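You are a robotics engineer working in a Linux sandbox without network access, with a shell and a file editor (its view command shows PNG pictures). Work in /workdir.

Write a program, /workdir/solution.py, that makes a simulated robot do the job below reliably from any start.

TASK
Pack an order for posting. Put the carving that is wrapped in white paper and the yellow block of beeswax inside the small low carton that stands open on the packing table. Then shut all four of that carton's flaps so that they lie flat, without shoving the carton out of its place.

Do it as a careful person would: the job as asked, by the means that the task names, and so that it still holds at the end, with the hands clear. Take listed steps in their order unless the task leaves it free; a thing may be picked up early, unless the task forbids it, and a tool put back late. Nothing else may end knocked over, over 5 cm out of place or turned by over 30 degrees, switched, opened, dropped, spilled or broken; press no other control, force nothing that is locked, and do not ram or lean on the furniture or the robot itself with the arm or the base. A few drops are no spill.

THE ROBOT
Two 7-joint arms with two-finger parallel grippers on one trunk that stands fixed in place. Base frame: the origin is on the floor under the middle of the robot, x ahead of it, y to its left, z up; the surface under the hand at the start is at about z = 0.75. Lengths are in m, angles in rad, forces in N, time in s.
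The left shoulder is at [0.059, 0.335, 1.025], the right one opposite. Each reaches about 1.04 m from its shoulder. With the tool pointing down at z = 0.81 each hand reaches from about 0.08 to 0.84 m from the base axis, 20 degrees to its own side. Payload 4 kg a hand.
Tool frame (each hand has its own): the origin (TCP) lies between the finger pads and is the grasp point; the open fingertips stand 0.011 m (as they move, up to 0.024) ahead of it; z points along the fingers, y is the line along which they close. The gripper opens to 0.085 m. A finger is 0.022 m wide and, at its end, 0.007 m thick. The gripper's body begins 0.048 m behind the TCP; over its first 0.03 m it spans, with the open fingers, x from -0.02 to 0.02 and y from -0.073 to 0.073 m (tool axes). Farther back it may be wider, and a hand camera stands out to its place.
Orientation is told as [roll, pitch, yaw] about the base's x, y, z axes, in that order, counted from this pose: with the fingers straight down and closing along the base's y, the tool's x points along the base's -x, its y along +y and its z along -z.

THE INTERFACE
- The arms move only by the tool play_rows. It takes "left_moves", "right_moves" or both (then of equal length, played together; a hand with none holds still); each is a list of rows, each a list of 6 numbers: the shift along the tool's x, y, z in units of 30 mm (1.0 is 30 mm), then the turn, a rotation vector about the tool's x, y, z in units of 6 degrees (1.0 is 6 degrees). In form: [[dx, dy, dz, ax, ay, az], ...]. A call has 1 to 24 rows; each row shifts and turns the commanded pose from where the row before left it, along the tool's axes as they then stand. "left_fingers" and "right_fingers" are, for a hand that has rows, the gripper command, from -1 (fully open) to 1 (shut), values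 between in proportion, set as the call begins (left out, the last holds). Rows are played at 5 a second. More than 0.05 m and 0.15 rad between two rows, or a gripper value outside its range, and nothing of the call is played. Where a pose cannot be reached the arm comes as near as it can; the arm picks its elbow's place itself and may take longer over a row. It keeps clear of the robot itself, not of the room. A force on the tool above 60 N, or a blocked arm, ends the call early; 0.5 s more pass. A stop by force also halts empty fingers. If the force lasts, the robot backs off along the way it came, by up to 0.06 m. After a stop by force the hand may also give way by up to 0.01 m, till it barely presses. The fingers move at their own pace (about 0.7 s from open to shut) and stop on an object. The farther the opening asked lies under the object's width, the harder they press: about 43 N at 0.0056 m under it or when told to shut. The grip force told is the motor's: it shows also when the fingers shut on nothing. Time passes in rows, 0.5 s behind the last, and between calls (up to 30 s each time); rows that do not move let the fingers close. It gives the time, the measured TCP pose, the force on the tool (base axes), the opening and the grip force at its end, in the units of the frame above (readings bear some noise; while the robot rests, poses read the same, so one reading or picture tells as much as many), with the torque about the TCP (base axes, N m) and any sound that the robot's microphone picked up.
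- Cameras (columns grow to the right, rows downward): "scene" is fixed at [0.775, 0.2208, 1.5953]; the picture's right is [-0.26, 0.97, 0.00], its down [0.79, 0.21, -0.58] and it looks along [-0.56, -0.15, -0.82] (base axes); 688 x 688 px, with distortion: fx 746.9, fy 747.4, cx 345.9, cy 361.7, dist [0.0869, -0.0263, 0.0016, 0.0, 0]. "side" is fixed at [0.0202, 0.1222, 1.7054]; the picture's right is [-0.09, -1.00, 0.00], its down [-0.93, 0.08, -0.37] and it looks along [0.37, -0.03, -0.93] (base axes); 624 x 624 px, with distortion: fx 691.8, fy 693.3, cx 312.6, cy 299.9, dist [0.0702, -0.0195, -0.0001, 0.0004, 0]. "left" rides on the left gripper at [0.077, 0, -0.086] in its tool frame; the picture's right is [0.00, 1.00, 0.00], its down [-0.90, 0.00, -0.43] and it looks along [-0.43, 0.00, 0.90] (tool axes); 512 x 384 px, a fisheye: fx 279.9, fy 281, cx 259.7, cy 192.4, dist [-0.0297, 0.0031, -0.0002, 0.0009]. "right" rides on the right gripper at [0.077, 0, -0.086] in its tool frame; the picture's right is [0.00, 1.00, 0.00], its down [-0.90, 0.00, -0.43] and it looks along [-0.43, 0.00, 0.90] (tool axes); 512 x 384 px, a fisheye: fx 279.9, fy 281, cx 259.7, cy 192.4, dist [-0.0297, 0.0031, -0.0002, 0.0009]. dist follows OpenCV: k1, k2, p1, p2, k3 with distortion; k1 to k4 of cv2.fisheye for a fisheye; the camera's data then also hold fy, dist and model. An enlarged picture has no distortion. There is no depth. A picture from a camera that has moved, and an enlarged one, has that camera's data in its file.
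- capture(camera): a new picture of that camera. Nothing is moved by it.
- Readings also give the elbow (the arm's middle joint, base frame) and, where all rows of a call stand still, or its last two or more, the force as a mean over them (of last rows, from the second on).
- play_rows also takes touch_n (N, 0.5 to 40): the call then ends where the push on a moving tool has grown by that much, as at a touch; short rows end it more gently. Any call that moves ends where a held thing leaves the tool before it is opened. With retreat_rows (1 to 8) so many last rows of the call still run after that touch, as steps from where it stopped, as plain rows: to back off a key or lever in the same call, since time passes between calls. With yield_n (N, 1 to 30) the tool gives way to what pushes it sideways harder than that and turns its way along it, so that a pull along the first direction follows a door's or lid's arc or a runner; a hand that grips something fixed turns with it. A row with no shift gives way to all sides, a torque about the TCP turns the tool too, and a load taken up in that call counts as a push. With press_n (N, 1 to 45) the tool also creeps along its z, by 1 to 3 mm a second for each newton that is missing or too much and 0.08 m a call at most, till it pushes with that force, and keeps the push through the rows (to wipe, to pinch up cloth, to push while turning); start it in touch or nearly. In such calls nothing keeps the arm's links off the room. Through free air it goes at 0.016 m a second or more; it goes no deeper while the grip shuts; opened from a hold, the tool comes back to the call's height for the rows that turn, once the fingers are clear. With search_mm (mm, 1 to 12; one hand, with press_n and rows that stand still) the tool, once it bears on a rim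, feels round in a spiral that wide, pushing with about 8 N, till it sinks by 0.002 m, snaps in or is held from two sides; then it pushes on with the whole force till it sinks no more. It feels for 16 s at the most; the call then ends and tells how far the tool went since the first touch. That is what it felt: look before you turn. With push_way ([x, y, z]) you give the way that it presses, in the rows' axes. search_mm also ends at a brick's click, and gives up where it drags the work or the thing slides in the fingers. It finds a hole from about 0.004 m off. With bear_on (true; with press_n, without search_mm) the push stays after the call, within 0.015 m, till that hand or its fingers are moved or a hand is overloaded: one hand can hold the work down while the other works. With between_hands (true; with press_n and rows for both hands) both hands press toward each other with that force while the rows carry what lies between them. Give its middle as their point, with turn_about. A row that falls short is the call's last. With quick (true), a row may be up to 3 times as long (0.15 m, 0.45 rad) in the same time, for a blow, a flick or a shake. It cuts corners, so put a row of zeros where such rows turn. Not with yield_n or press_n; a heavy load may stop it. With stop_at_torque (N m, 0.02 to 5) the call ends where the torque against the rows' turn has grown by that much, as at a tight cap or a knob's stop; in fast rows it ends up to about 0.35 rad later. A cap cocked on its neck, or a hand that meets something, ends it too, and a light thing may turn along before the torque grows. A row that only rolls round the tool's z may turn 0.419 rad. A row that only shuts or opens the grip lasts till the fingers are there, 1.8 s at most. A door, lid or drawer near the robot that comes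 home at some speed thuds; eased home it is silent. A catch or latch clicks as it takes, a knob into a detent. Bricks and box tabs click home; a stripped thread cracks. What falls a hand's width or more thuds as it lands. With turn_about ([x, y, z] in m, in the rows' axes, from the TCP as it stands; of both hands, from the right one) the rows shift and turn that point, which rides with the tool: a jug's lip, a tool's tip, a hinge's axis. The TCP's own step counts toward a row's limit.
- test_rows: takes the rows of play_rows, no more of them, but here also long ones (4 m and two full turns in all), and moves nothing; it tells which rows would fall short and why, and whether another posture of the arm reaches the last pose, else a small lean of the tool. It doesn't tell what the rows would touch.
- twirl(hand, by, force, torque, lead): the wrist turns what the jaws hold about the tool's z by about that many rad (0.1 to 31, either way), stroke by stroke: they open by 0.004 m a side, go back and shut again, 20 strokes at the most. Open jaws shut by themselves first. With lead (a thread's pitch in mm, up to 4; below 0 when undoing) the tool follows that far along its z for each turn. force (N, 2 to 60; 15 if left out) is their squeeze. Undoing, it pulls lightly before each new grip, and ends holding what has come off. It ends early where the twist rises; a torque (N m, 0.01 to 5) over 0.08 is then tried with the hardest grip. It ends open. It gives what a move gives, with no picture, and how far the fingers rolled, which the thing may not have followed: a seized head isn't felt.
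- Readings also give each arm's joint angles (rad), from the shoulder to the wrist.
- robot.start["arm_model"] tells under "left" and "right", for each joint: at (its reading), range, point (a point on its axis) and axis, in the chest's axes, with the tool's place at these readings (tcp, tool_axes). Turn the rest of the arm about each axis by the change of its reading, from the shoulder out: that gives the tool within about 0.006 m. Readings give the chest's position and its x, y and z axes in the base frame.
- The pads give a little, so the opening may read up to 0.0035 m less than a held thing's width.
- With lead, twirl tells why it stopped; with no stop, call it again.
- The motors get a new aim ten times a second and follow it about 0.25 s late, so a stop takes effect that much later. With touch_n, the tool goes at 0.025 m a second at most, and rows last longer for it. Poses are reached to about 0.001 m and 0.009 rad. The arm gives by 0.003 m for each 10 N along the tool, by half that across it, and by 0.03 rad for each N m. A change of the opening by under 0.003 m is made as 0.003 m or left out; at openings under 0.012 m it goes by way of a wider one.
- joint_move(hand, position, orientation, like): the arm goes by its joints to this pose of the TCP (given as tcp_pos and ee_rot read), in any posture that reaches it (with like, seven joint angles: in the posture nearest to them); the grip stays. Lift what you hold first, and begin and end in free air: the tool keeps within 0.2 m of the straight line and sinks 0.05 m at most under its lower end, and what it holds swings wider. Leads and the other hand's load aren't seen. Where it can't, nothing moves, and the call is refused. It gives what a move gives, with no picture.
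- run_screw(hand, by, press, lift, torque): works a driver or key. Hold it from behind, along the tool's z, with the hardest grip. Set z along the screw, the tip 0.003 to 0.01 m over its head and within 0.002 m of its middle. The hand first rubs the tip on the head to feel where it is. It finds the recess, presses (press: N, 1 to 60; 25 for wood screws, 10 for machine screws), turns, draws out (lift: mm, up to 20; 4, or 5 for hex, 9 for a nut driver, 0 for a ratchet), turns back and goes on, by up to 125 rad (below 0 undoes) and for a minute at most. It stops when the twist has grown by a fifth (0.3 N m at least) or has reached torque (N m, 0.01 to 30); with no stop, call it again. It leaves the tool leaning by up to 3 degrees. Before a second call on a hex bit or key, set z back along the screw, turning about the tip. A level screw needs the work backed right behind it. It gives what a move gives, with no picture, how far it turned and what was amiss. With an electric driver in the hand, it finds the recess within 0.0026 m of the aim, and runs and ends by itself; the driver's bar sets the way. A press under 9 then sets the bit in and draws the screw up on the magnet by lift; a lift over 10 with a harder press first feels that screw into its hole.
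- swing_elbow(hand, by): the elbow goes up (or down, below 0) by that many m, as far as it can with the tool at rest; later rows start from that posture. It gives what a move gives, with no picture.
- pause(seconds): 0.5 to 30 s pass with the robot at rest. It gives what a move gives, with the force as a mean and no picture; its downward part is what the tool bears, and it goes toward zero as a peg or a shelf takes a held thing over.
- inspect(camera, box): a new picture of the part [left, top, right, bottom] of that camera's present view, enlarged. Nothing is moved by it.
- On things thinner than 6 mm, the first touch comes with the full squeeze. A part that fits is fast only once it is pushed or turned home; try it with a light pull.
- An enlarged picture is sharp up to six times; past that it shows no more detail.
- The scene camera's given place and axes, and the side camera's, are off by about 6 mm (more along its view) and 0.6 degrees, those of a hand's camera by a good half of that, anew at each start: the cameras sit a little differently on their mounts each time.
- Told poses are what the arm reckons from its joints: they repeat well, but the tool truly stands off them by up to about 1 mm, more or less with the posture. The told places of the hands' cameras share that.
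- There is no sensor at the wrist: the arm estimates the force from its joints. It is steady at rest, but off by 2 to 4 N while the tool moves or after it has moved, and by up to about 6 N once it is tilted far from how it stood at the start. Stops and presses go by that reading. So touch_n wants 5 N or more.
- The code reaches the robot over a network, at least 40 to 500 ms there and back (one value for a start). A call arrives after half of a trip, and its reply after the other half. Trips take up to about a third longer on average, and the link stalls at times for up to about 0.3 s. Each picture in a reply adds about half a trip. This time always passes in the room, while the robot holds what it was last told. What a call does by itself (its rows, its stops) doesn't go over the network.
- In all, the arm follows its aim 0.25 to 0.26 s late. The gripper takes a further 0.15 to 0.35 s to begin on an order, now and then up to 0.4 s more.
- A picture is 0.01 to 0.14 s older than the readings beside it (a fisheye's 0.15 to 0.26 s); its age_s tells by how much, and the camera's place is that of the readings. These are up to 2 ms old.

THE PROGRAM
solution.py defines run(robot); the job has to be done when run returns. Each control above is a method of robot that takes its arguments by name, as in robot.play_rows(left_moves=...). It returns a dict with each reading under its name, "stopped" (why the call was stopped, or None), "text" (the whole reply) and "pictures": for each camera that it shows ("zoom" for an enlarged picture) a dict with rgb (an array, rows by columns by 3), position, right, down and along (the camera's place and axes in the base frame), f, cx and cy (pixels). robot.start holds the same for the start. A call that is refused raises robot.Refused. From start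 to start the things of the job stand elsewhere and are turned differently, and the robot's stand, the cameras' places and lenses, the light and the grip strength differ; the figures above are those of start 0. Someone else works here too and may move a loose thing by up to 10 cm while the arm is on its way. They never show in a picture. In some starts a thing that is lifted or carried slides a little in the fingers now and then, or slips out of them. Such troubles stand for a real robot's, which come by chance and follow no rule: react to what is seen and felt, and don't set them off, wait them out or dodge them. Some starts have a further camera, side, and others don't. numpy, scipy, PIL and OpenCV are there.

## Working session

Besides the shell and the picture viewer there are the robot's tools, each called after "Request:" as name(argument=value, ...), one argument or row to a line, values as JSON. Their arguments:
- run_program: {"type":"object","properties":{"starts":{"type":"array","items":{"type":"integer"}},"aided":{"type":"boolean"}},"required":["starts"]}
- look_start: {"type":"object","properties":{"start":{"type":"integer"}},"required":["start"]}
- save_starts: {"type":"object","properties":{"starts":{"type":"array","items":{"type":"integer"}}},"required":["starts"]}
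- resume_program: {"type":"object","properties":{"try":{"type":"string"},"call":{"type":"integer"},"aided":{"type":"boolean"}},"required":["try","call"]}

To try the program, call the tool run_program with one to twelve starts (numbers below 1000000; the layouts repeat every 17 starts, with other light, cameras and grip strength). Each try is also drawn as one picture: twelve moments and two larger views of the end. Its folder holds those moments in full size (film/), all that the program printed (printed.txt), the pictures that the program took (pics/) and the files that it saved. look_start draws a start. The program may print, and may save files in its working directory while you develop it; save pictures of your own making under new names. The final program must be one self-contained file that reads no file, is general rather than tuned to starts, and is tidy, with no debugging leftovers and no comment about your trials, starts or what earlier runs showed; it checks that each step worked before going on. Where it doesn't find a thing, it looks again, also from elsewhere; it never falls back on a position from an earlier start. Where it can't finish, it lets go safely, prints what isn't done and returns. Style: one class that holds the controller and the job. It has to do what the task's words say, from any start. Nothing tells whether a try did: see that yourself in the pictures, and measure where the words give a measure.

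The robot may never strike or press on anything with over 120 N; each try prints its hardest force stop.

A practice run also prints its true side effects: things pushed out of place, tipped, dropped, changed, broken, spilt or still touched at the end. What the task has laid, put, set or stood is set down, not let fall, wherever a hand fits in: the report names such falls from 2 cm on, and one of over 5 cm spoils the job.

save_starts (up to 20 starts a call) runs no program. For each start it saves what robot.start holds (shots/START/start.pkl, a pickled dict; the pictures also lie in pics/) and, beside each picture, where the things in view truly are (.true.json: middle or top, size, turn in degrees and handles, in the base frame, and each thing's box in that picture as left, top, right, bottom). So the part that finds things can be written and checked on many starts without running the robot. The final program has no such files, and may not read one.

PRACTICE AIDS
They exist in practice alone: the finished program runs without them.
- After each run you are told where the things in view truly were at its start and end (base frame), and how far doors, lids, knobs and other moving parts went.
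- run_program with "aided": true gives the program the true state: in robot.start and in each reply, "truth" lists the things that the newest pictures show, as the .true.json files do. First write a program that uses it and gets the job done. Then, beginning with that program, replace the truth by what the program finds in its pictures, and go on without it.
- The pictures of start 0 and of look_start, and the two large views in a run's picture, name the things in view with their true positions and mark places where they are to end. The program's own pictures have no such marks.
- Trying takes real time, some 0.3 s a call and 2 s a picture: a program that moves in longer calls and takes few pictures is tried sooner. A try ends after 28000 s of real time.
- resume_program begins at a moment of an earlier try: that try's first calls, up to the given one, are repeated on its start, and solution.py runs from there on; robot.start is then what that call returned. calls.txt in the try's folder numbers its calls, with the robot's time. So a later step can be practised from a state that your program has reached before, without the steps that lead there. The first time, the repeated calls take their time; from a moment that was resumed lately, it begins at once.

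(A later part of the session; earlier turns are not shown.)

Request:
run_program(
  starts=[1,2,3,4,5,6],
  aided=true,
)

```text
start 1: the program ran to its end; ended at 103 s after 74 calls; force stops 0; side effects: wax was dropped, not set down; beeswax block was let fall 7 cm into its place; picture: runs/006_start1/film.png
truly, at the start (base frame, m): carving wrapped in paper middle [0.57, -0.169, 0.766], turned 82.0 degrees; flat table carton top [0.427, 0.085, 0.753], turned -13.0 degrees; beeswax block middle [0.434, 0.475, 0.762], turned -44.0 degrees; flat table carton first short flap middle [0.326, 0.108, 0.841], turned to 110.0 degrees (shut 0.0, open 110.0); flat table carton second short flap middle [0.528, 0.062, 0.841], turned to 110.0 degrees (shut 0.0, open 110.0); flat table carton front long flap middle [0.414, 0.028, 0.846], turned to 110.0 degrees (shut 0.0, open 110.0); flat table carton back long flap middle [0.44, 0.142, 0.846], turned to 110.0 degrees (shut 0.0, open 110.0); tall table carton back long flap middle [0.663, 0.391, 0.899], turned to -0.0 degrees (shut 0.0, open 110.0); tall table carton first short flap middle [0.67, 0.337, 0.894], turned to -0.0 degrees (shut 0.0, open 110.0); tall table carton front long flap middle [0.719, 0.361, 0.899], turned to -0.0 degrees (shut 0.0, open 110.0); tall table carton second short flap middle [0.712, 0.415, 0.894], turned to -0.0 degrees (shut 0.0, open 110.0); tall table carton middle [0.691, 0.376, 0.821], turned 61.0 degrees; dark red pen middle [0.677, 0.163, 0.757], turned 78.0 degrees; flat table carton middle [0.427, 0.085, 0.783], turned -13.0 degrees; pale pink wrapping sheet middle [0.754, -0.411, 0.764], its own corners [[0.819, -0.535, 0.764], [0.845, -0.307, 0.776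], [0.688, -0.288, 0.781], [0.663, -0.515, 0.75]], 100% lying open; pale pink wrapping sheet middle [0.732, -0.38, 0.755], its own corners [[0.853, -0.449, 0.751], [0.843, -0.293, 0.763], [0.612, -0.311, 0.758], [0.622, -0.465, 0.756]], 100% lying open
truly, at the end (base frame, m): carving wrapped in paper middle [0.569, -0.169, 0.766], turned 82.0 degrees; flat table carton top [0.427, 0.085, 0.753], turned -13.0 degrees; beeswax block middle [0.441, 0.477, 0.762], turned -43.0 degrees; flat table carton first short flap middle [0.326, 0.108, 0.841], turned to 110.0 degrees (shut 0.0, open 110.0); flat table carton second short flap middle [0.528, 0.062, 0.841], turned to 110.0 degrees (shut 0.0, open 110.0); flat table carton front long flap middle [0.414, 0.028, 0.846], turned to 110.0 degrees (shut 0.0, open 110.0); flat table carton back long flap middle [0.44, 0.142, 0.846], turned to 110.0 degrees (shut 0.0, open 110.0); pale pink wrapping sheet middle [0.732, -0.38, 0.755], its own corners [[0.853, -0.449, 0.751], [0.843, -0.293, 0.763], [0.612, -0.311, 0.758], [0.622, -0.465, 0.756]], 100% lying open; white wrapping sheet middle [0.797, -0.019, 0.751], its own corners [[0.867, -0.259, 0.751], [0.986, 0.144, 0.751], [0.727, 0.221, 0.752], [0.608, -0.182, 0.75]], 100% lying open; white wrapping sheet middle [0.806, -0.028, 0.751], its own corners [[0.886, -0.264, 0.751], [0.988, 0.143, 0.751], [0.726, 0.208, 0.751], [0.624, -0.199, 0.75]], 100% lying open; flat table carton middle [0.427, 0.085, 0.783], turned -13.0 degrees; white wrapping sheet middle [0.815, -0.022, 0.75], its own corners [[0.905, -0.255, 0.75], [0.989, 0.157, 0.75], [0.725, 0.211, 0.75], [0.641, -0.201, 0.75]], 100% lying open; white wrapping sheet middle [0.822, -0.028, 0.75], its own corners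 [[0.922, -0.257, 0.75], [0.988, 0.158, 0.75], [0.722, 0.201, 0.75], [0.656, -0.214, 0.75]], 100% lying open; pale pink wrapping sheet middle [0.754, -0.411, 0.764], its own corners [[0.819, -0.535, 0.764], [0.845, -0.307, 0.776], [0.688, -0.288, 0.781], [0.663, -0.515, 0.75]], 100% lying open; tall table carton back long flap middle [0.663, 0.391, 0.899], turned to -0.0 degrees (shut 0.0, open 110.0); tall table carton first short flap middle [0.67, 0.337, 0.894], turned to -0.0 degrees (shut 0.0, open 110.0)
truly, parts that move: flat table carton first short flap turns from 0 (shut) to 110 (open) degrees: 110 at the start, 110 to 110 on the way, 110 at the end; flat table carton second short flap turns from 0 (shut) to 110 (open) degrees: 110 at the start, 110 to 110 on the way, 110 at the end; flat table carton front long flap turns from 0 (shut) to 110 (open) degrees: 110 at the start, 110 to 110 on the way, 110 at the end; flat table carton back long flap turns from 0 (shut) to 110 (open) degrees: 110 at the start, 110 to 110 on the way, 110 at the end; tall table carton back long flap turns from 0 (shut) to 110 (open) degrees: -0 at the start, -0 to -0 on the way, -0 at the end; tall table carton first short flap turns from 0 (shut) to 110 (open) degrees: -0 at the start, -0 to -0 on the way, -0 at the end; tall table carton front long flap turns from 0 (shut) to 110 (open) degrees: -0 at the start, -0 to -0 on the way, -0 at the end; tall table carton second short flap turns from 0 (shut) to 110 (open) degrees: -0 at the start, -0 to -0 on the way, -0 at the end
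3] tilt 0 0.0499 40.6
wax carry 16.9 [-0.4  0.1 11. ] tilt 0 0.0499 40.9
wax back 18.8 [-0.5  0.9 11.5] tilt 0 0.0499 40.1
  STOP stopped in row 1 (left hand): the force on the tool changed by as much as was asked; the commanded pose now lies on the row's line, as far along as the tool got
  TEXT ["stopped in row 1 (left hand): the force on the tool changed by as much as was asked; the commanded pose now lies on the row's line, as far along as the tool got"]
  OFF left [0.434 0.475 0.774] [ 0.8 -0.3 11. ] -0.0 [ 0.003  0.003 -0.   ] [0.11, 0.71, 0.7, 2.016, -0.724, 0.682, -1.314]
wax grip 38.0 [ 0.2 -0.7 12.7] tilt 0 0.0499 40.3
  STOP stopped in row 4 (left hand): the held thing left the tool; the commanded pose is now the measured one
  TEXT ['stopped in row 4 (left hand): the held thing left the tool; the commanded pose is now the measured one']
  OFF left [0.435 0.475 0.93 ] [ 0.1 -0.2 -0.1] -0.004 [ 0.    -0.006  0.   ] [-0.195, 0.349, 0.234, 1.843, -0.098, 0.958, 1.244]
wax lift 40.1 [  2.   -3.6 167.9] tilt 0 0.0276 2.0
wax carry 41.9 [-67.  -75.9 168.2] tilt 0 0.0 30.2
wax back 43.8 [  2.6  -4.8 167.5] tilt 0 0.0 30.3
  STOP stopped in row 1 (left hand): the force on the tool changed by as much as was asked; the commanded pose now lies on the row's line, as far along as the tool got
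  TEXT ["stopped in row 1 (left hand): the force on the tool changed by as much as was asked; the commanded pose now lies on the row's line, as far along as the tool got"]
  OFF left [0.435 0.475 0.774] [-0.2  0.1 24.3] 0.003 [-0.001  0.004  0.   ] [-0.246, 0.593, 0.178, 1.991, -0.183, 0.574, 1.312]
parcel grip 63.6 [-0.1 -0.6 10.6] tilt 0 0.0499 39.8
parcel lift 65.6 [ 0.2 -0.1 15.1] tilt 0 0.0499 39.8
parcel carry 67.5 [ 0.8 -0.3 14.5] tilt 0 0.0499 39.9
parcel back 70.0 [-0.4 -0.4 20.2] tilt 1 0.0499 40.3
  STOP stopped in row 1 (right hand): the force on the tool changed by as much as was asked; the commanded pose now lies on the row's line, as far along as the tool got
  TEXT ["stopped in row 1 (right hand): the force on the tool changed by as much as was asked; the commanded pose now lies on the row's line, as far along as the tool got"]
  OFF right [ 0.57  -0.169  0.776] [ 0.4  0.  10.3] 0.0 [ 0. -0.  0.] [0.157, 0.84, -0.25, 1.504, 0.251, 0.829, 0.932]
parcel grip 85.8 [ 0.3 -0.5 10. ] tilt 0 0.0499 40.6
parcel lift 88.9 [-0.  -0.2  9.9] tilt 0 0.0499 40.7
parcel carry 91.5 [ 0.5 -0.5 10.3] tilt 0 0.0499 40.7
parcel back 93.4 [-0.1 -0.4 10.6] tilt 1 0.0499 40.7

start 2: the program ran to its end; ended at 105 s after 75 calls; force stops 0; side effects: none; picture: runs/006_start2/film.png
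truly, at the start (base frame, m): carving wrapped in paper middle [0.521, -0.233, 0.766], turned -91.0 degrees; flat table carton top [0.37, -0.005, 0.753], turned -22.0 degrees; beeswax block middle [0.442, 0.383, 0.762], turned 148.0 degrees; flat table carton first short flap middle [0.274, 0.033, 0.841], turned to 110.0 degrees (shut 0.0, open 110.0); flat table carton second short flap middle [0.466, -0.043, 0.841], turned to 110.0 degrees (shut 0.0, open 110.0); flat table carton front long flap middle [0.349, -0.059, 0.846], turned to 110.0 degrees (shut 0.0, open 110.0); flat table carton back long flap middle [0.391, 0.049, 0.846], turned to 110.0 degrees (shut 0.0, open 110.0); tall table carton first short flap middle [0.62, 0.337, 0.894], turned to -0.0 degrees (shut 0.0, open 110.0); flat table carton middle [0.37, -0.005, 0.783], turned -22.0 degrees; tall table carton back long flap middle [0.613, 0.391, 0.899], turned to -0.0 degrees (shut 0.0, open 110.0); tall table carton front long flap middle [0.669, 0.361, 0.899], turned to -0.0 degrees (shut 0.0, open 110.0); pale pink wrapping sheet middle [0.682, -0.38, 0.755], its own corners [[0.803, -0.449, 0.751], [0.793, -0.293, 0.763], [0.562, -0.311, 0.758], [0.572, -0.465, 0.756]], 100% lying open; pale pink wrapping sheet middle [0.704, -0.411, 0.764], its own corners [[0.769, -0.535, 0.764], [0.795, -0.307, 0.776], [0.638, -0.288, 0.781], [0.613, -0.515, 0.75]], 100% lying open; dark red pen middle [0.627, 0.163, 0.757], turned 78.0 degrees; tall table carton second short flap middle [0.662, 0.415, 0.894], turned to -0.0 degrees (shut 0.0, open 110.0); white wrapping sheet middle [0.747, -0.019, 0.751], its own corners [[0.817, -0.259, 0.751], [0.936, 0.144, 0.751], [0.677, 0.221, 0.752], [0.558, -0.182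, 0.75]], 100% lying open
truly, at the end (base frame, m): carving wrapped in paper middle [0.52, -0.232, 0.766], turned -91.0 degrees; flat table carton top [0.37, -0.005, 0.753], turned -22.0 degrees; beeswax block middle [0.443, 0.382, 0.762], turned 148.0 degrees; flat table carton first short flap middle [0.274, 0.033, 0.841], turned to 110.0 degrees (shut 0.0, open 110.0); flat table carton second short flap middle [0.466, -0.043, 0.841], turned to 110.0 degrees (shut 0.0, open 110.0); flat table carton front long flap middle [0.349, -0.059, 0.846], turned to 110.0 degrees (shut 0.0, open 110.0); flat table carton back long flap middle [0.391, 0.049, 0.846], turned to 110.0 degrees (shut 0.0, open 110.0); pale pink wrapping sheet middle [0.682, -0.38, 0.755], its own corners [[0.803, -0.449, 0.751], [0.793, -0.293, 0.763], [0.562, -0.311, 0.758], [0.572, -0.465, 0.756]], 100% lying open; pale pink wrapping sheet middle [0.704, -0.411, 0.764], its own corners [[0.769, -0.535, 0.764], [0.795, -0.307, 0.776], [0.638, -0.288, 0.781], [0.613, -0.515, 0.75]], 100% lying open; tall table carton back long flap middle [0.613, 0.391, 0.899], turned to -0.0 degrees (shut 0.0, open 110.0); flat table carton middle [0.37, -0.005, 0.783], turned -22.0 degrees; tall table carton first short flap middle [0.62, 0.337, 0.894], turned to -0.0 degrees (shut 0.0, open 110.0); tall table carton second short flap middle [0.662, 0.415, 0.894], turned to -0.0 degrees (shut 0.0, open 110.0); pale pink wrapping sheet middle [0.766, -0.412, 0.753], its own corners [[0.838, -0.531, 0.75], [0.846, -0.302, 0.767], [0.693, -0.294, 0.75], [0.684, -0.524, 0.75]], 100% lying open; white wrapping sheet middle [0.747, -0.019, 0.751], its own corners [[0.817, -0.259, 0.751], [0.936, 0.144, 0.751], [0.677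, 0.221, 0.752], [0.558, -0.182, 0.75]], 100% lying open; white wrapping sheet middle [0.756, -0.028, 0.751], its own corners [[0.836, -0.264, 0.751], [0.938, 0.143, 0.751], [0.676, 0.208, 0.751], [0.574, -0.199, 0.75]], 100% lying open
truly, parts that move: flat table carton first short flap turns from 0 (shut) to 110 (open) degrees: 110 at the start, 110 to 110 on the way, 110 at the end; flat table carton second short flap turns from 0 (shut) to 110 (open) degrees: 110 at the start, 110 to 110 on the way, 110 at the end; flat table carton front long flap turns from 0 (shut) to 110 (open) degrees: 110 at the start, 110 to 110 on the way, 110 at the end; flat table carton back long flap turns from 0 (shut) to 110 (open) degrees: 110 at the start, 110 to 110 on the way, 110 at the end; tall table carton first short flap turns from 0 (shut) to 110 (open) degrees: -0 at the start, -0 to -0 on the way, -0 at the end; tall table carton back long flap turns from 0 (shut) to 110 (open) degrees: -0 at the start, -0 to -0 on the way, -0 at the end; tall table carton front long flap turns from 0 (shut) to 110 (open) degrees: -0 at the start, -0 to -0 on the way, -0 at the end; tall table carton second short flap turns from 0 (shut) to 110 (open) degrees: -0 at the start, -0 to -0 on the way, -0 at the end
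wax grip 17.7 [-0.5  0.2 11.9] tilt 0 0.05 42.5
wax lift 20.0 [ 0.2 -0.5 10.7] tilt 0 0.05 42.7
wax carry 22.0 [-1.   0.4 10.9] tilt 0 0.05 42.3
wax back 24.1 [-0.3  1.  11.2] tilt 0 0.05 42.7
  STOP stopped in row 1 (left hand): the force on the tool changed by as much as was asked; the commanded pose now lies on the row's line, as far along as the tool got
  TEXT ["stopped in row 1 (left hand): the force on the tool changed by as much as was asked; the commanded pose now lies on the row's line, as far along as the tool got"]
  OFF left [0.442 0.383 0.774] [ 0.  -0.2 -0.2] -0.0 [ 0.    -0.004  0.   ] [-0.106, 0.625, 0.049, 2.063, -0.068, 0.45, 0.766]
wax grip 40.2 [ 1.  -0.  11.2] tilt 0 0.05 41.7
wax lift 42.4 [-0.1 -0.1 12.2] tilt 1 0.05 41.8
wax carry 44.4 [ 0.8  0.7 11.7] tilt 0 0.05 42.4
wax back 46.4 [ 0.6  0.4 11.4] tilt 0 0.05 42.3
  STOP stopped in row 1 (left hand): the force on the tool changed by as much as was asked; the commanded pose now lies on the row's line, as far along as the tool got
  TEXT ["stopped in row 1 (left hand): the force on the tool changed by as much as was asked; the commanded pose now lies on the row's line, as far along as the tool got"]
  OFF left [0.442 0.383 0.774] [ 1.  -0.2  0.4] 0.002 [ 0.003  0.001 -0.   ] [-0.103, 0.627, 0.049, 2.056, -0.059, 0.463, 0.752]
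parcel grip 67.5 [0.4 0.1 9.8] tilt 0 0.05 42.5
parcel lift 69.9 [0.  0.4 9.5] tilt 0 0.05 42.2
parcel carry 72.0 [ 0.3 -0.3  9.1] tilt 0 0.05 42.1
parcel back 74.0 [0.2 0.1 9.9] tilt 0 0.05 41.9
parcel grip 89.6 [ 0.2 -0.4 10.5] tilt 0 0.05 41.9
parcel lift 91.9 [-0.4 -0.  10.6] tilt 0 0.05 42.9
parcel carry 93.9 [ 0.3 -0.7 10.3] tilt 0 0.05 42.6
parcel back 96.3 [ 0.1  0.3 10.4] tilt 0 0.05 42.5
  STOP stopped in row 1 (right hand): the force on the tool changed by as much as was asked; the commanded pose now lies on the row's line, as far along as the tool got
  TEXT ["stopped in row 1 (right hand): the force on the tool changed by as much as was asked; the commanded pose now lies on the row's line, as far along as the tool got"]
  OFF right [ 0.52  -0.232  0.776] [-0.5 -0.2  0.5] -0.001 [ 0.     0.004 -0.   ] [-0.021, 0.773, -0.354, 1.751, 0.389, 0.691, 1.007]

start 3: the program ran to its end; ended at 110 s after 75 calls; force stops 0; side effects: none; picture: runs/006_start3/film.png
truly, at the start (base frame, m): carving wrapped in paper middle [0.366, -0.318, 0.766], turned 16.0 degrees; flat table carton top [0.407, -0.064, 0.753], turned -146.0 degrees; beeswax block middle [0.309, 0.285, 0.762], turned 106.0 degrees; flat table carton first short flap middle [0.492, -0.006, 0.841], turned to 110.0 degrees (shut 0.0, open 110.0); flat table carton second short flap middle [0.322, -0.122, 0.841], turned to 110.0 degrees (shut 0.0, open 110.0); flat table carton front long flap middle [0.374, -0.016, 0.846], turned to 110.0 degrees (shut 0.0, open 110.0); flat table carton back long flap middle [0.44, -0.112, 0.846], turned to 110.0 degrees (shut 0.0, open 110.0); tall table carton first short flap middle [0.67, 0.287, 0.894], turned to -0.0 degrees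 (shut 0.0, open 110.0); tall table carton back long flap middle [0.663, 0.342, 0.899], turned to -0.0 degrees (shut 0.0, open 110.0); flat table carton middle [0.407, -0.064, 0.783], turned -146.0 degrees; tall table carton front long flap middle [0.719, 0.311, 0.899], turned to -0.0 degrees (shut 0.0, open 110.0); dark red pen middle [0.677, 0.113, 0.757], turned 78.0 degrees; tall table carton second short flap middle [0.712, 0.366, 0.894], turned to -0.0 degrees (shut 0.0, open 110.0); tall table carton middle [0.691, 0.326, 0.821], turned 62.0 degrees; pale pink wrapping sheet middle [0.732, -0.43, 0.755], its own corners [[0.853, -0.498, 0.751], [0.843, -0.342, 0.763], [0.613, -0.361, 0.758], [0.623, -0.515, 0.756]], 100% lying open
truly, at the end (base frame, m): carving wrapped in paper middle [0.367, -0.318, 0.766], turned 16.0 degrees; flat table carton top [0.407, -0.064, 0.753], turned -146.0 degrees; beeswax block middle [0.309, 0.285, 0.762], turned 106.0 degrees; flat table carton first short flap middle [0.492, -0.006, 0.841], turned to 110.0 degrees (shut 0.0, open 110.0); flat table carton second short flap middle [0.322, -0.122, 0.841], turned to 110.0 degrees (shut 0.0, open 110.0); flat table carton front long flap middle [0.374, -0.016, 0.846], turned to 110.0 degrees (shut 0.0, open 110.0); flat table carton back long flap middle [0.44, -0.112, 0.846], turned to 110.0 degrees (shut 0.0, open 110.0); flat table carton middle [0.407, -0.064, 0.783], turned -146.0 degrees; pale pink wrapping sheet middle [0.732, -0.43, 0.755], its own corners [[0.853, -0.498, 0.751], [0.843, -0.342, 0.763], [0.613, -0.361, 0.758], [0.623, -0.515, 0.756]], 100% lying open
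truly, parts that move: flat table carton first short flap turns from 0 (shut) to 110 (open) degrees: 110 at the start, 110 to 110 on the way, 110 at the end; flat table carton second short flap turns from 0 (shut) to 110 (open) degrees: 110 at the start, 110 to 110 on the way, 110 at the end; flat table carton front long flap turns from 0 (shut) to 110 (open) degrees: 110 at the start, 110 to 110 on the way, 110 at the end; flat table carton back long flap turns from 0 (shut) to 110 (open) degrees: 110 at the start, 110 to 110 on the way, 110 at the end; tall table carton first short flap turns from 0 (shut) to 110 (open) degrees: -0 at the start, -0 to -0 on the way, -0 at the end; tall table carton back long flap turns from 0 (shut) to 110 (open) degrees: -0 at the start, -0 to -0 on the way, -0 at the end; tall table carton front long flap turns from 0 (shut) to 110 (open) degrees: -0 at the start, -0 to -0 on the way, -0 at the end; tall table carton second short flap turns from 0 (shut) to 110 (open) degrees: -0 at the start, -0 to -0 on the way, -0 at the end
  STOP stopped in row 1 (left hand): the force on the tool changed by as much as was asked; the commanded pose now lies on the row's line, as far along as the tool got
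  TEXT ["stopped in row 1 (left hand): the force on the tool changed by as much as was asked; the commanded pose now lies on the row's line, as far along as the tool got"]
  OFF left [0.309 0.285 0.774] [0.1 0.1 0.5] -0.002 [ 0. -0.  0.] [0.101, 0.504, -0.094, 2.475, 0.272, 0.171, 0.841]
wax grip 41.0 [ 0.6 -0.9 11. ] tilt 0 0.0501 40.3
wax lift 43.5 [ 0.6  0.1 11.4] tilt 0 0.0501 40.4
wax carry 45.7 [ 0.9 -0.  11.1] tilt 0 0.0501 40.5
wax back 48.0 [ 1.4 -0.4 11. ] tilt 0 0.0501 41.1
  STOP stopped in row 1 (left hand): the force on the tool changed by as much as was asked; the commanded pose now lies on the row's line, as far along as the tool got
  TEXT ["stopped in row 1 (left hand): the force on the tool changed by as much as was asked; the commanded pose now lies on the row's line, as far along as the tool got"]
  OFF left [0.309 0.286 0.774] [-0.4 -0.2  0.1] -0.002 [-0.001  0.002  0.   ] [0.073, 0.508, -0.124, 2.473, 0.347, 0.175, 0.768]
parcel grip 71.1 [ 0.4 -0.6 10.3] tilt 0 0.0501 41.4
parcel lift 73.4 [ 0.4  0.3 10.9] tilt 0 0.0501 41.1
parcel carry 75.7 [-0.1 -0.8 10.1] tilt 0 0.0501 41.6
parcel back 77.9 [-0.3  0.   9.6] tilt 0 0.0501 41.7
  STOP stopped in row 1 (right hand): the force on the tool changed by as much as was asked; the commanded pose now lies on the row's line, as far along as the tool got
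  TEXT ["stopped in row 1 (right hand): the force on the tool changed by as much as was asked; the commanded pose now lies on the row's line, as far along as the tool got"]
  OFF right [ 0.366 -0.318  0.776] [-0.5 -0.3  0.6] 0.003 [-0.002 -0.001  0.   ] [-0.295, 0.588, -0.443, 2.3, 0.698, 0.38, -0.459]
parcel grip 94.6 [-0.3  0.5 10.4] tilt 0 0.0501 41.2
parcel lift 96.9 [-0.5 -0.1 10.4] tilt 0 0.0501 41.8
parcel carry 99.0 [-1.1 -0.1 10.9] tilt 0 0.0501 41.9
parcel back 101.2 [ 0.1 -0.4 10.5] tilt 1 0.0501 41.1
  STOP stopped in row 1 (right hand): the force on the tool changed by as much as was asked; the commanded pose now lies on the row's line, as far along as the tool got
  TEXT ["stopped in row 1 (right hand): the force on the tool changed by as much as was asked; the commanded pose now lies on the row's line, as far along as the tool got"]
  OFF right [ 0.367 -0.318  0.776] [0.2 0.5 0.7] -0.002 [-0.001 -0.002  0.   ] [-0.304, 0.593, -0.457, 2.295, 0.712, 0.389, -0.48]

start 4: the program ran to its end; ended at 94 s after 75 calls; force stops 0; side effects: none; picture: runs/006_start4/film.png
truly, at the start (base frame, m): carving wrapped in paper middle [0.447, -0.455, 0.766], turned -9.0 degrees; flat table carton top [0.418, 0.026, 0.753], turned 8.0 degrees; beeswax block middle [0.498, 0.187, 0.762], turned 156.0 degrees; flat table carton first short flap middle [0.316, 0.013, 0.841], turned to 110.0 degrees (shut 0.0, open 110.0); flat table carton second short flap middle [0.52, 0.04, 0.841], turned to 110.0 degrees (shut 0.0, open 110.0); flat table carton front long flap middle [0.426, -0.032, 0.846], turned to 110.0 degrees (shut 0.0, open 110.0); flat table carton back long flap middle [0.41, 0.084, 0.846], turned to 110.0 degrees (shut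 0.0, open 110.0); tall table carton first short flap middle [0.67, 0.237, 0.894], turned to -0.0 degrees (shut 0.0, open 110.0); tall table carton back long flap middle [0.663, 0.292, 0.899], turned to -0.0 degrees (shut 0.0, open 110.0); flat table carton middle [0.418, 0.026, 0.783], turned 8.0 degrees; tall table carton front long flap middle [0.719, 0.261, 0.899], turned to -0.0 degrees (shut 0.0, open 110.0); tall table carton second short flap middle [0.712, 0.316, 0.894], turned to -0.0 degrees (shut 0.0, open 110.0); tall table carton middle [0.691, 0.276, 0.821], turned 62.0 degrees
truly, at the end (base frame, m): carving wrapped in paper middle [0.448, -0.455, 0.766], turned -9.0 degrees; flat table carton top [0.418, 0.026, 0.753], turned 8.0 degrees; beeswax block middle [0.499, 0.188, 0.762], turned 155.0 degrees; flat table carton first short flap middle [0.316, 0.013, 0.841], turned to 110.0 degrees (shut 0.0, open 110.0); flat table carton second short flap middle [0.52, 0.04, 0.841], turned to 110.0 degrees (shut 0.0, open 110.0); flat table carton front long flap middle [0.426, -0.032, 0.846], turned to 110.0 degrees (shut 0.0, open 110.0); flat table carton back long flap middle [0.41, 0.084, 0.846], turned to 110.0 degrees (shut 0.0, open 110.0); pale pink wrapping sheet middle [0.732, -0.48, 0.755], its own corners [[0.853, -0.548, 0.751], [0.843, -0.392, 0.763], [0.613, -0.411, 0.758], [0.623, -0.565, 0.756]], 100% lying open; pale pink wrapping sheet middle [0.754, -0.51, 0.764], its own corners [[0.819, -0.635, 0.764], [0.845, -0.406, 0.776], [0.688, -0.388, 0.781], [0.663, -0.615, 0.75]], 100% lying open; tall table carton back long flap middle [0.663, 0.292, 0.899], turned to -0.0 degrees (shut 0.0, open 110.0); tall table carton second short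 flap middle [0.712, 0.316, 0.894], turned to -0.0 degrees (shut 0.0, open 110.0); tall table carton first short flap middle [0.67, 0.237, 0.894], turned to -0.0 degrees (shut 0.0, open 110.0)
truly, parts that move: flat table carton first short flap turns from 0 (shut) to 110 (open) degrees: 110 at the start, 110 to 110 on the way, 110 at the end; flat table carton second short flap turns from 0 (shut) to 110 (open) degrees: 110 at the start, 110 to 110 on the way, 110 at the end; flat table carton front long flap turns from 0 (shut) to 110 (open) degrees: 110 at the start, 110 to 110 on the way, 110 at the end; flat table carton back long flap turns from 0 (shut) to 110 (open) degrees: 110 at the start, 110 to 110 on the way, 110 at the end; tall table carton first short flap turns from 0 (shut) to 110 (open) degrees: -0 at the start, -0 to -0 on the way, -0 at the end; tall table carton back long flap turns from 0 (shut) to 110 (open) degrees: -0 at the start, -0 to -0 on the way, -0 at the end; tall table carton front long flap turns from 0 (shut) to 110 (open) degrees: -0 at the start, -0 to -0 on the way, -0 at the end; tall table carton second short flap turns from 0 (shut) to 110 (open) degrees: -0 at the start, -0 to -0 on the way, -0 at the end
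wax grip 16.9 [-0.2 -0.9 11.2] tilt 0 0.05 24.5
wax lift 19.1 [ 0.6 -0.6 10.9] tilt 0 0.05 24.9
wax carry 20.8 [-0.  -0.4 10.4] tilt 0 0.05 25.0
wax back 22.5 [ 1.1 -0.5 10.3] tilt 0 0.05 25.0
wax grip 36.3 [ 0.1  0.1 11.4] tilt 0 0.05 24.9
wax lift 38.2 [ 0.9  0.1 11.7] tilt 0 0.05 24.7
wax carry 40.0 [-0.  -0.3 12.2] tilt 0 0.05 24.4
wax back 41.8 [ 0.3 -1.1 11.6] tilt 0 0.05 24.7
parcel grip 60.3 [ 1.   0.3 10.6] tilt 0 0.05 23.9
parcel lift 62.2 [ 0.9  0.3 10.5] tilt 0 0.05 24.5
parcel carry 64.1 [ 1.2  0.9 10.5] tilt 0 0.05 24.0
parcel back 66.6 [ 1.1 -0.1 10.9] tilt 0 0.05 23.9
parcel grip 81.1 [ 0.1  0.6 10.1] tilt 0 0.05 24.6
parcel lift 83.1 [ 0.5 -0.  10.4] tilt 0 0.05 24.8
parcel carry 84.8 [ 0.  -0.3 10.1] tilt 0 0.05 24.1
parcel back 86.6 [ 0.4  0.3 10.2] tilt 0 0.05 24.9

start 5: the program ran to its end; ended at 91 s after 81 calls; force stops 0; side effects: none; picture: runs/006_start5/film.png
truly, at the start (base frame, m): carving wrapped in paper middle [0.45, -0.268, 0.766], turned -17.0 degrees; flat table carton top [0.403, 0.198, 0.753], turned -74.0 degrees; beeswax block middle [0.416, 0.416, 0.762], turned -38.0 degrees; flat table carton first short flap middle [0.374, 0.297, 0.841], turned to 110.0 degrees (shut 0.0, open 110.0); flat table carton second short flap middle [0.432, 0.099, 0.841], turned to 110.0 degrees (shut 0.0, open 110.0); flat table carton front long flap middle [0.347, 0.182, 0.846], turned to 110.0 degrees (shut 0.0, open 110.0); flat table carton back long flap middle [0.459, 0.214, 0.846], turned to 110.0 degrees (shut 0.0, open 110.0); tall table carton back long flap middle [0.663, 0.341, 0.899], turned to -0.0 degrees (shut 0.0, open 110.0); tall table carton second short flap middle [0.712, 0.365, 0.894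], turned to -0.0 degrees (shut 0.0, open 110.0); flat table carton middle [0.403, 0.198, 0.783], turned -74.0 degrees; tall table carton first short flap middle [0.67, 0.287, 0.894], turned to -0.0 degrees (shut 0.0, open 110.0); tall table carton front long flap middle [0.719, 0.311, 0.899], turned to -0.0 degrees (shut 0.0, open 110.0); tall table carton middle [0.691, 0.326, 0.821], turned 61.0 degrees
truly, at the end (base frame, m): carving wrapped in paper middle [0.45, -0.268, 0.766], turned -17.0 degrees; flat table carton top [0.403, 0.198, 0.753], turned -74.0 degrees; beeswax block middle [0.493, 0.431, 0.762], turned -37.0 degrees; flat table carton first short flap middle [0.374, 0.297, 0.841], turned to 110.0 degrees (shut 0.0, open 110.0); flat table carton second short flap middle [0.432, 0.099, 0.841], turned to 110.0 degrees (shut 0.0, open 110.0); flat table carton front long flap middle [0.347, 0.182, 0.846], turned to 110.0 degrees (shut 0.0, open 110.0); flat table carton back long flap middle [0.459, 0.214, 0.846], turned to 110.0 degrees (shut 0.0, open 110.0); tall table carton back long flap middle [0.663, 0.341, 0.899], turned to -0.0 degrees (shut 0.0, open 110.0); pale pink wrapping sheet middle [0.732, -0.43, 0.755], its own corners [[0.853, -0.499, 0.751], [0.843, -0.343, 0.763], [0.612, -0.361, 0.758], [0.622, -0.515, 0.756]], 100% lying open; pale pink wrapping sheet middle [0.754, -0.461, 0.764], its own corners [[0.819, -0.585, 0.764], [0.845, -0.357, 0.776], [0.688, -0.338, 0.781], [0.663, -0.565, 0.75]], 100% lying open; tall table carton first short flap middle [0.67, 0.287, 0.894], turned to -0.0 degrees (shut 0.0, open 110.0); tall table carton second short flap middle [0.712, 0.365, 0.894], turned to -0.0 degrees (shut 0.0, open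 110.0); flat table carton middle [0.403, 0.198, 0.783], turned -74.0 degrees; tall table carton front long flap middle [0.719, 0.311, 0.899], turned to -0.0 degrees (shut 0.0, open 110.0); white wrapping sheet middle [0.797, -0.069, 0.751], its own corners [[0.867, -0.309, 0.751], [0.986, 0.094, 0.751], [0.727, 0.171, 0.752], [0.608, -0.232, 0.75]], 100% lying open; white wrapping sheet middle [0.806, -0.078, 0.751], its own corners [[0.886, -0.314, 0.751], [0.988, 0.093, 0.751], [0.726, 0.158, 0.751], [0.624, -0.249, 0.75]], 100% lying open
truly, parts that move: flat table carton first short flap turns from 0 (shut) to 110 (open) degrees: 110 at the start, 110 to 110 on the way, 110 at the end; flat table carton second short flap turns from 0 (shut) to 110 (open) degrees: 110 at the start, 110 to 110 on the way, 110 at the end; flat table carton front long flap turns from 0 (shut) to 110 (open) degrees: 110 at the start, 110 to 110 on the way, 110 at the end; flat table carton back long flap turns from 0 (shut) to 110 (open) degrees: 110 at the start, 110 to 110 on the way, 110 at the end; tall table carton back long flap turns from 0 (shut) to 110 (open) degrees: -0 at the start, -0 to -0 on the way, -0 at the end; tall table carton second short flap turns from 0 (shut) to 110 (open) degrees: -0 at the start, -0 to -0 on the way, -0 at the end; tall table carton first short flap turns from 0 (shut) to 110 (open) degrees: -0 at the start, -0 to -0 on the way, -0 at the end; tall table carton front long flap turns from 0 (shut) to 110 (open) degrees: -0 at the start, -0 to -0 on the way, -0 at the end
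4 (left hand): the held thing left the tool; the commanded pose is now the measured one']
  OFF left [0.416 0.416 0.93 ] [-0.9 -0.7 -0.1] -0.0 [-0.004 -0.003  0.   ] [-0.422, 0.288, -0.225, 1.939, 0.075, 0.922, 0.826]
wax lift 20.4 [ -2.7   4.2 167.9] tilt 0 0.034 1.9
wax carry 21.9 [-63.9 -73.  168. ] tilt 0 0.0 27.0
wax back 23.4 [ -2.5   5.3 168.1] tilt 0 0.0 27.0
  STOP stopped in row 1 (left hand): the force on the tool changed by as much as was asked; the commanded pose now lies on the row's line, as far along as the tool got
  TEXT ["stopped in row 1 (left hand): the force on the tool changed by as much as was asked; the commanded pose now lies on the row's line, as far along as the tool got"]
  OFF left [0.416 0.416 0.774] [-0.5  0.1 25.3] 0.002 [-0.003  0.002  0.   ] [-0.354, 0.552, -0.154, 2.1, 0.164, 0.504, 0.742]
  MOVED at near [0.416 0.42  0.   ] (array([0.462, 0.426, 0.   ]), np.float64(-0.6457718232379019))
wax grip 40.2 [-0.3  1.2 12.3] tilt 0 0.0499 33.4
wax lift 42.1 [-0.1 -0.  18.4] tilt 0 0.0499 33.2
wax carry 43.7 [ 0.3  0.9 18.2] tilt 0 0.0499 33.5
wax back 45.2 [-0.5  0.8 17.2] tilt 0 0.0499 33.9
  STOP stopped in row 1 (left hand): the force on the tool changed by as much as was asked; the commanded pose now lies on the row's line, as far along as the tool got
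  TEXT ["stopped in row 1 (left hand): the force on the tool changed by as much as was asked; the commanded pose now lies on the row's line, as far along as the tool got"]
  OFF left [0.493 0.431 0.774] [ 0.2 -0.1  6.5] -0.002 [ 0.001 -0.001  0.   ] [-0.328, 0.698, -0.143, 1.85, 0.162, 0.604, 0.731]
parcel grip 61.2 [-0.1 -0.1 10.1] tilt 0 0.0499 34.5
parcel lift 62.9 [-0.3 -0.  10.1] tilt 0 0.0499 34.8
parcel carry 64.4 [-0.  -1.1  9.8] tilt 0 0.0499 34.4
parcel back 65.9 [ 0.4 -0.3  9.6] tilt 1 0.0499 34.9
  STOP stopped in row 1 (right hand): the force on the tool changed by as much as was asked; the commanded pose now lies on the row's line, as far along as the tool got
  TEXT ["stopped in row 1 (right hand): the force on the tool changed by as much as was asked; the commanded pose now lies on the row's line, as far along as the tool got"]
  OFF right [ 0.45  -0.268  0.776] [-0.4 -0.1  6.5] -0.004 [ 0. -0.  0.] [0.405, 0.634, 0.353, 2.033, -0.407, 0.541, -0.063]
parcel grip 79.0 [ 0.7 -0.  10. ] tilt 0 0.0499 34.1
parcel lift 80.7 [ 0.7 -0.4 10.2] tilt 0 0.0499 34.2
parcel carry 82.3 [-0.1  0.1 10.4] tilt 0 0.0499 34.2
parcel back 83.8 [ 1.1 -0.6 10.2] tilt 0 0.0499 34.7

start 6: the program ran to its end; ended at 81 s after 75 calls; force stops 0; side effects: none; picture: runs/006_start6/film.png
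truly, at the start (base frame, m): carving wrapped in paper middle [0.452, -0.187, 0.766], turned -96.0 degrees; flat table carton top [0.433, 0.053, 0.753], turned -73.0 degrees; beeswax block middle [0.523, 0.226, 0.762], turned -85.0 degrees; flat table carton first short flap middle [0.403, 0.152, 0.841], turned to 110.0 degrees (shut 0.0, open 110.0); flat table carton second short flap middle [0.463, -0.046, 0.841], turned to 110.0 degrees (shut 0.0, open 110.0); flat table carton front long flap middle [0.377, 0.036, 0.846], turned to 110.0 degrees (shut 0.0, open 110.0); flat table carton back long flap middle [0.489, 0.07, 0.846], turned to 110.0 degrees (shut 0.0, open 110.0); tall table carton first short flap middle [0.67, 0.287, 0.894], turned to -0.0 degrees (shut 0.0, open 110.0); tall table carton back long flap middle [0.663, 0.341, 0.899], turned to -0.0 degrees (shut 0.0, open 110.0); tall table carton front long flap middle [0.719, 0.311, 0.899], turned to -0.0 degrees (shut 0.0, open 110.0); tall table carton second short flap middle [0.712, 0.365, 0.894], turned to -0.0 degrees (shut 0.0, open 110.0); tall table carton middle [0.691, 0.326, 0.821], turned 61.0 degrees; flat table carton middle [0.433, 0.053, 0.783], turned -73.0 degrees; dark red pen middle [0.677, 0.113, 0.757], turned 78.0 degrees
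truly, at the end (base frame, m): carving wrapped in paper middle [0.452, -0.187, 0.766], turned -96.0 degrees; flat table carton top [0.433, 0.053, 0.753], turned -73.0 degrees; beeswax block middle [0.523, 0.226, 0.762], turned -85.0 degrees; flat table carton first short flap middle [0.403, 0.152, 0.841], turned to 110.0 degrees (shut 0.0, open 110.0); flat table carton second short flap middle [0.463, -0.046, 0.841], turned to 110.0 degrees (shut 0.0, open 110.0); flat table carton front long flap middle [0.377, 0.036, 0.846], turned to 110.0 degrees (shut 0.0, open 110.0); flat table carton back long flap middle [0.489, 0.07, 0.846], turned to 110.0 degrees (shut 0.0, open 110.0); flat table carton middle [0.433, 0.053, 0.783], turned -73.0 degrees; tall table carton back long flap middle [0.663, 0.341, 0.899], turned to -0.0 degrees (shut 0.0, open 110.0); tall table carton first short flap middle [0.67, 0.287, 0.894], turned to -0.0 degrees (shut 0.0, open 110.0); white wrapping sheet middle [0.797, -0.069, 0.751], its own corners [[0.867, -0.309, 0.751], [0.986, 0.094, 0.751], [0.727, 0.171, 0.752], [0.608, -0.232, 0.75]], 100% lying open; dark red pen middle [0.677, 0.113, 0.757], turned 78.0 degrees; pale pink wrapping sheet middle [0.732, -0.43, 0.755], its own corners [[0.853, -0.499, 0.751], [0.843, -0.343, 0.763], [0.612, -0.361, 0.758], [0.622, -0.515, 0.756]], 100% lying open; white wrapping sheet middle [0.806, -0.078, 0.751], its own corners [[0.886, -0.314, 0.751], [0.988, 0.093, 0.751], [0.726, 0.158, 0.751], [0.624, -0.249, 0.75]], 100% lying open; white wrapping sheet middle [0.815, -0.072, 0.75], its own corners [[0.905, -0.305, 0.75], [0.989, 0.107, 0.75], [0.725, 0.161, 0.75], [0.641, -0.251, 0.75]], 100% lying open; white wrapping sheet middle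 [0.822, -0.078, 0.75], its own corners [[0.922, -0.307, 0.75], [0.988, 0.108, 0.75], [0.722, 0.151, 0.75], [0.656, -0.264, 0.75]], 100% lying open
truly, parts that move: flat table carton first short flap turns from 0 (shut) to 110 (open) degrees: 110 at the start, 110 to 110 on the way, 110 at the end; flat table carton second short flap turns from 0 (shut) to 110 (open) degrees: 110 at the start, 110 to 110 on the way, 110 at the end; flat table carton front long flap turns from 0 (shut) to 110 (open) degrees: 110 at the start, 110 to 110 on the way, 110 at the end; flat table carton back long flap turns from 0 (shut) to 110 (open) degrees: 110 at the start, 110 to 110 on the way, 110 at the end; tall table carton first short flap turns from 0 (shut) to 110 (open) degrees: -0 at the start, -0 to -0 on the way, -0 at the end; tall table carton back long flap turns from 0 (shut) to 110 (open) degrees: -0 at the start, -0 to -0 on the way, -0 at the end; tall table carton front long flap turns from 0 (shut) to 110 (open) degrees: -0 at the start, -0 to -0 on the way, -0 at the end; tall table carton second short flap turns from 0 (shut) to 110 (open) degrees: -0 at the start, -0 to -0 on the way, -0 at the end
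wax grip 13.9 [-0.1  0.2 11.4] tilt 0 0.05 37.0
wax lift 15.6 [ 0.3 -0.1 11.8] tilt 0 0.05 37.1
wax carry 16.9 [ 0.9 -0.5 11.3] tilt 0 0.05 37.3
wax back 18.3 [-0.5 -0.5 11.2] tilt 0 0.05 37.1
wax grip 30.0 [ 0.3 -0.5 11.1] tilt 0 0.05 37.1
wax lift 31.7 [-0.2 -0.  10.9] tilt 0 0.05 37.8
wax carry 33.0 [ 0.8 -0.3 11.6] tilt 0 0.05 38.1
wax back 34.4 [ 0.5 -0.3 11.6] tilt 0 0.05 37.4
parcel grip 53.8 [-0.  -0.2  9.5] tilt 0 0.05 37.9
parcel lift 55.4 [ 0.2 -0.1  9.7] tilt 0 0.05 37.8
parcel carry 56.8 [ 0.1 -0.7  9.6] tilt 0 0.05 37.6
parcel back 58.1 [-0.7  0.4  9.1] tilt 0 0.05 37.7
parcel grip 70.0 [-0.3  0.1 10.1] tilt 0 0.05 36.4
parcel lift 71.7 [ 0.1 -0.4 14.8] tilt 1 0.05 36.3
parcel carry 73.2 [-0.5 -0.5 14.4] tilt 1 0.05 36.4
parcel back 74.5 [-0.7  0.2 14.1] tilt 1 0.05 36.6
  STOP stopped in row 1 (right hand): the force on the tool changed by as much as was asked; the commanded pose now lies on the row's line, as far along as the tool got
  TEXT ["stopped in row 1 (right hand): the force on the tool changed by as much as was asked; the commanded pose now lies on the row's line, as far along as the tool got"]
  OFF right [ 0.452 -0.187  0.776] [-0.1  0.4  5. ] -0.0 [-0.002  0.002  0.   ] [0.241, 0.661, -0.154, 1.941, 0.182, 0.555, 0.948]
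```

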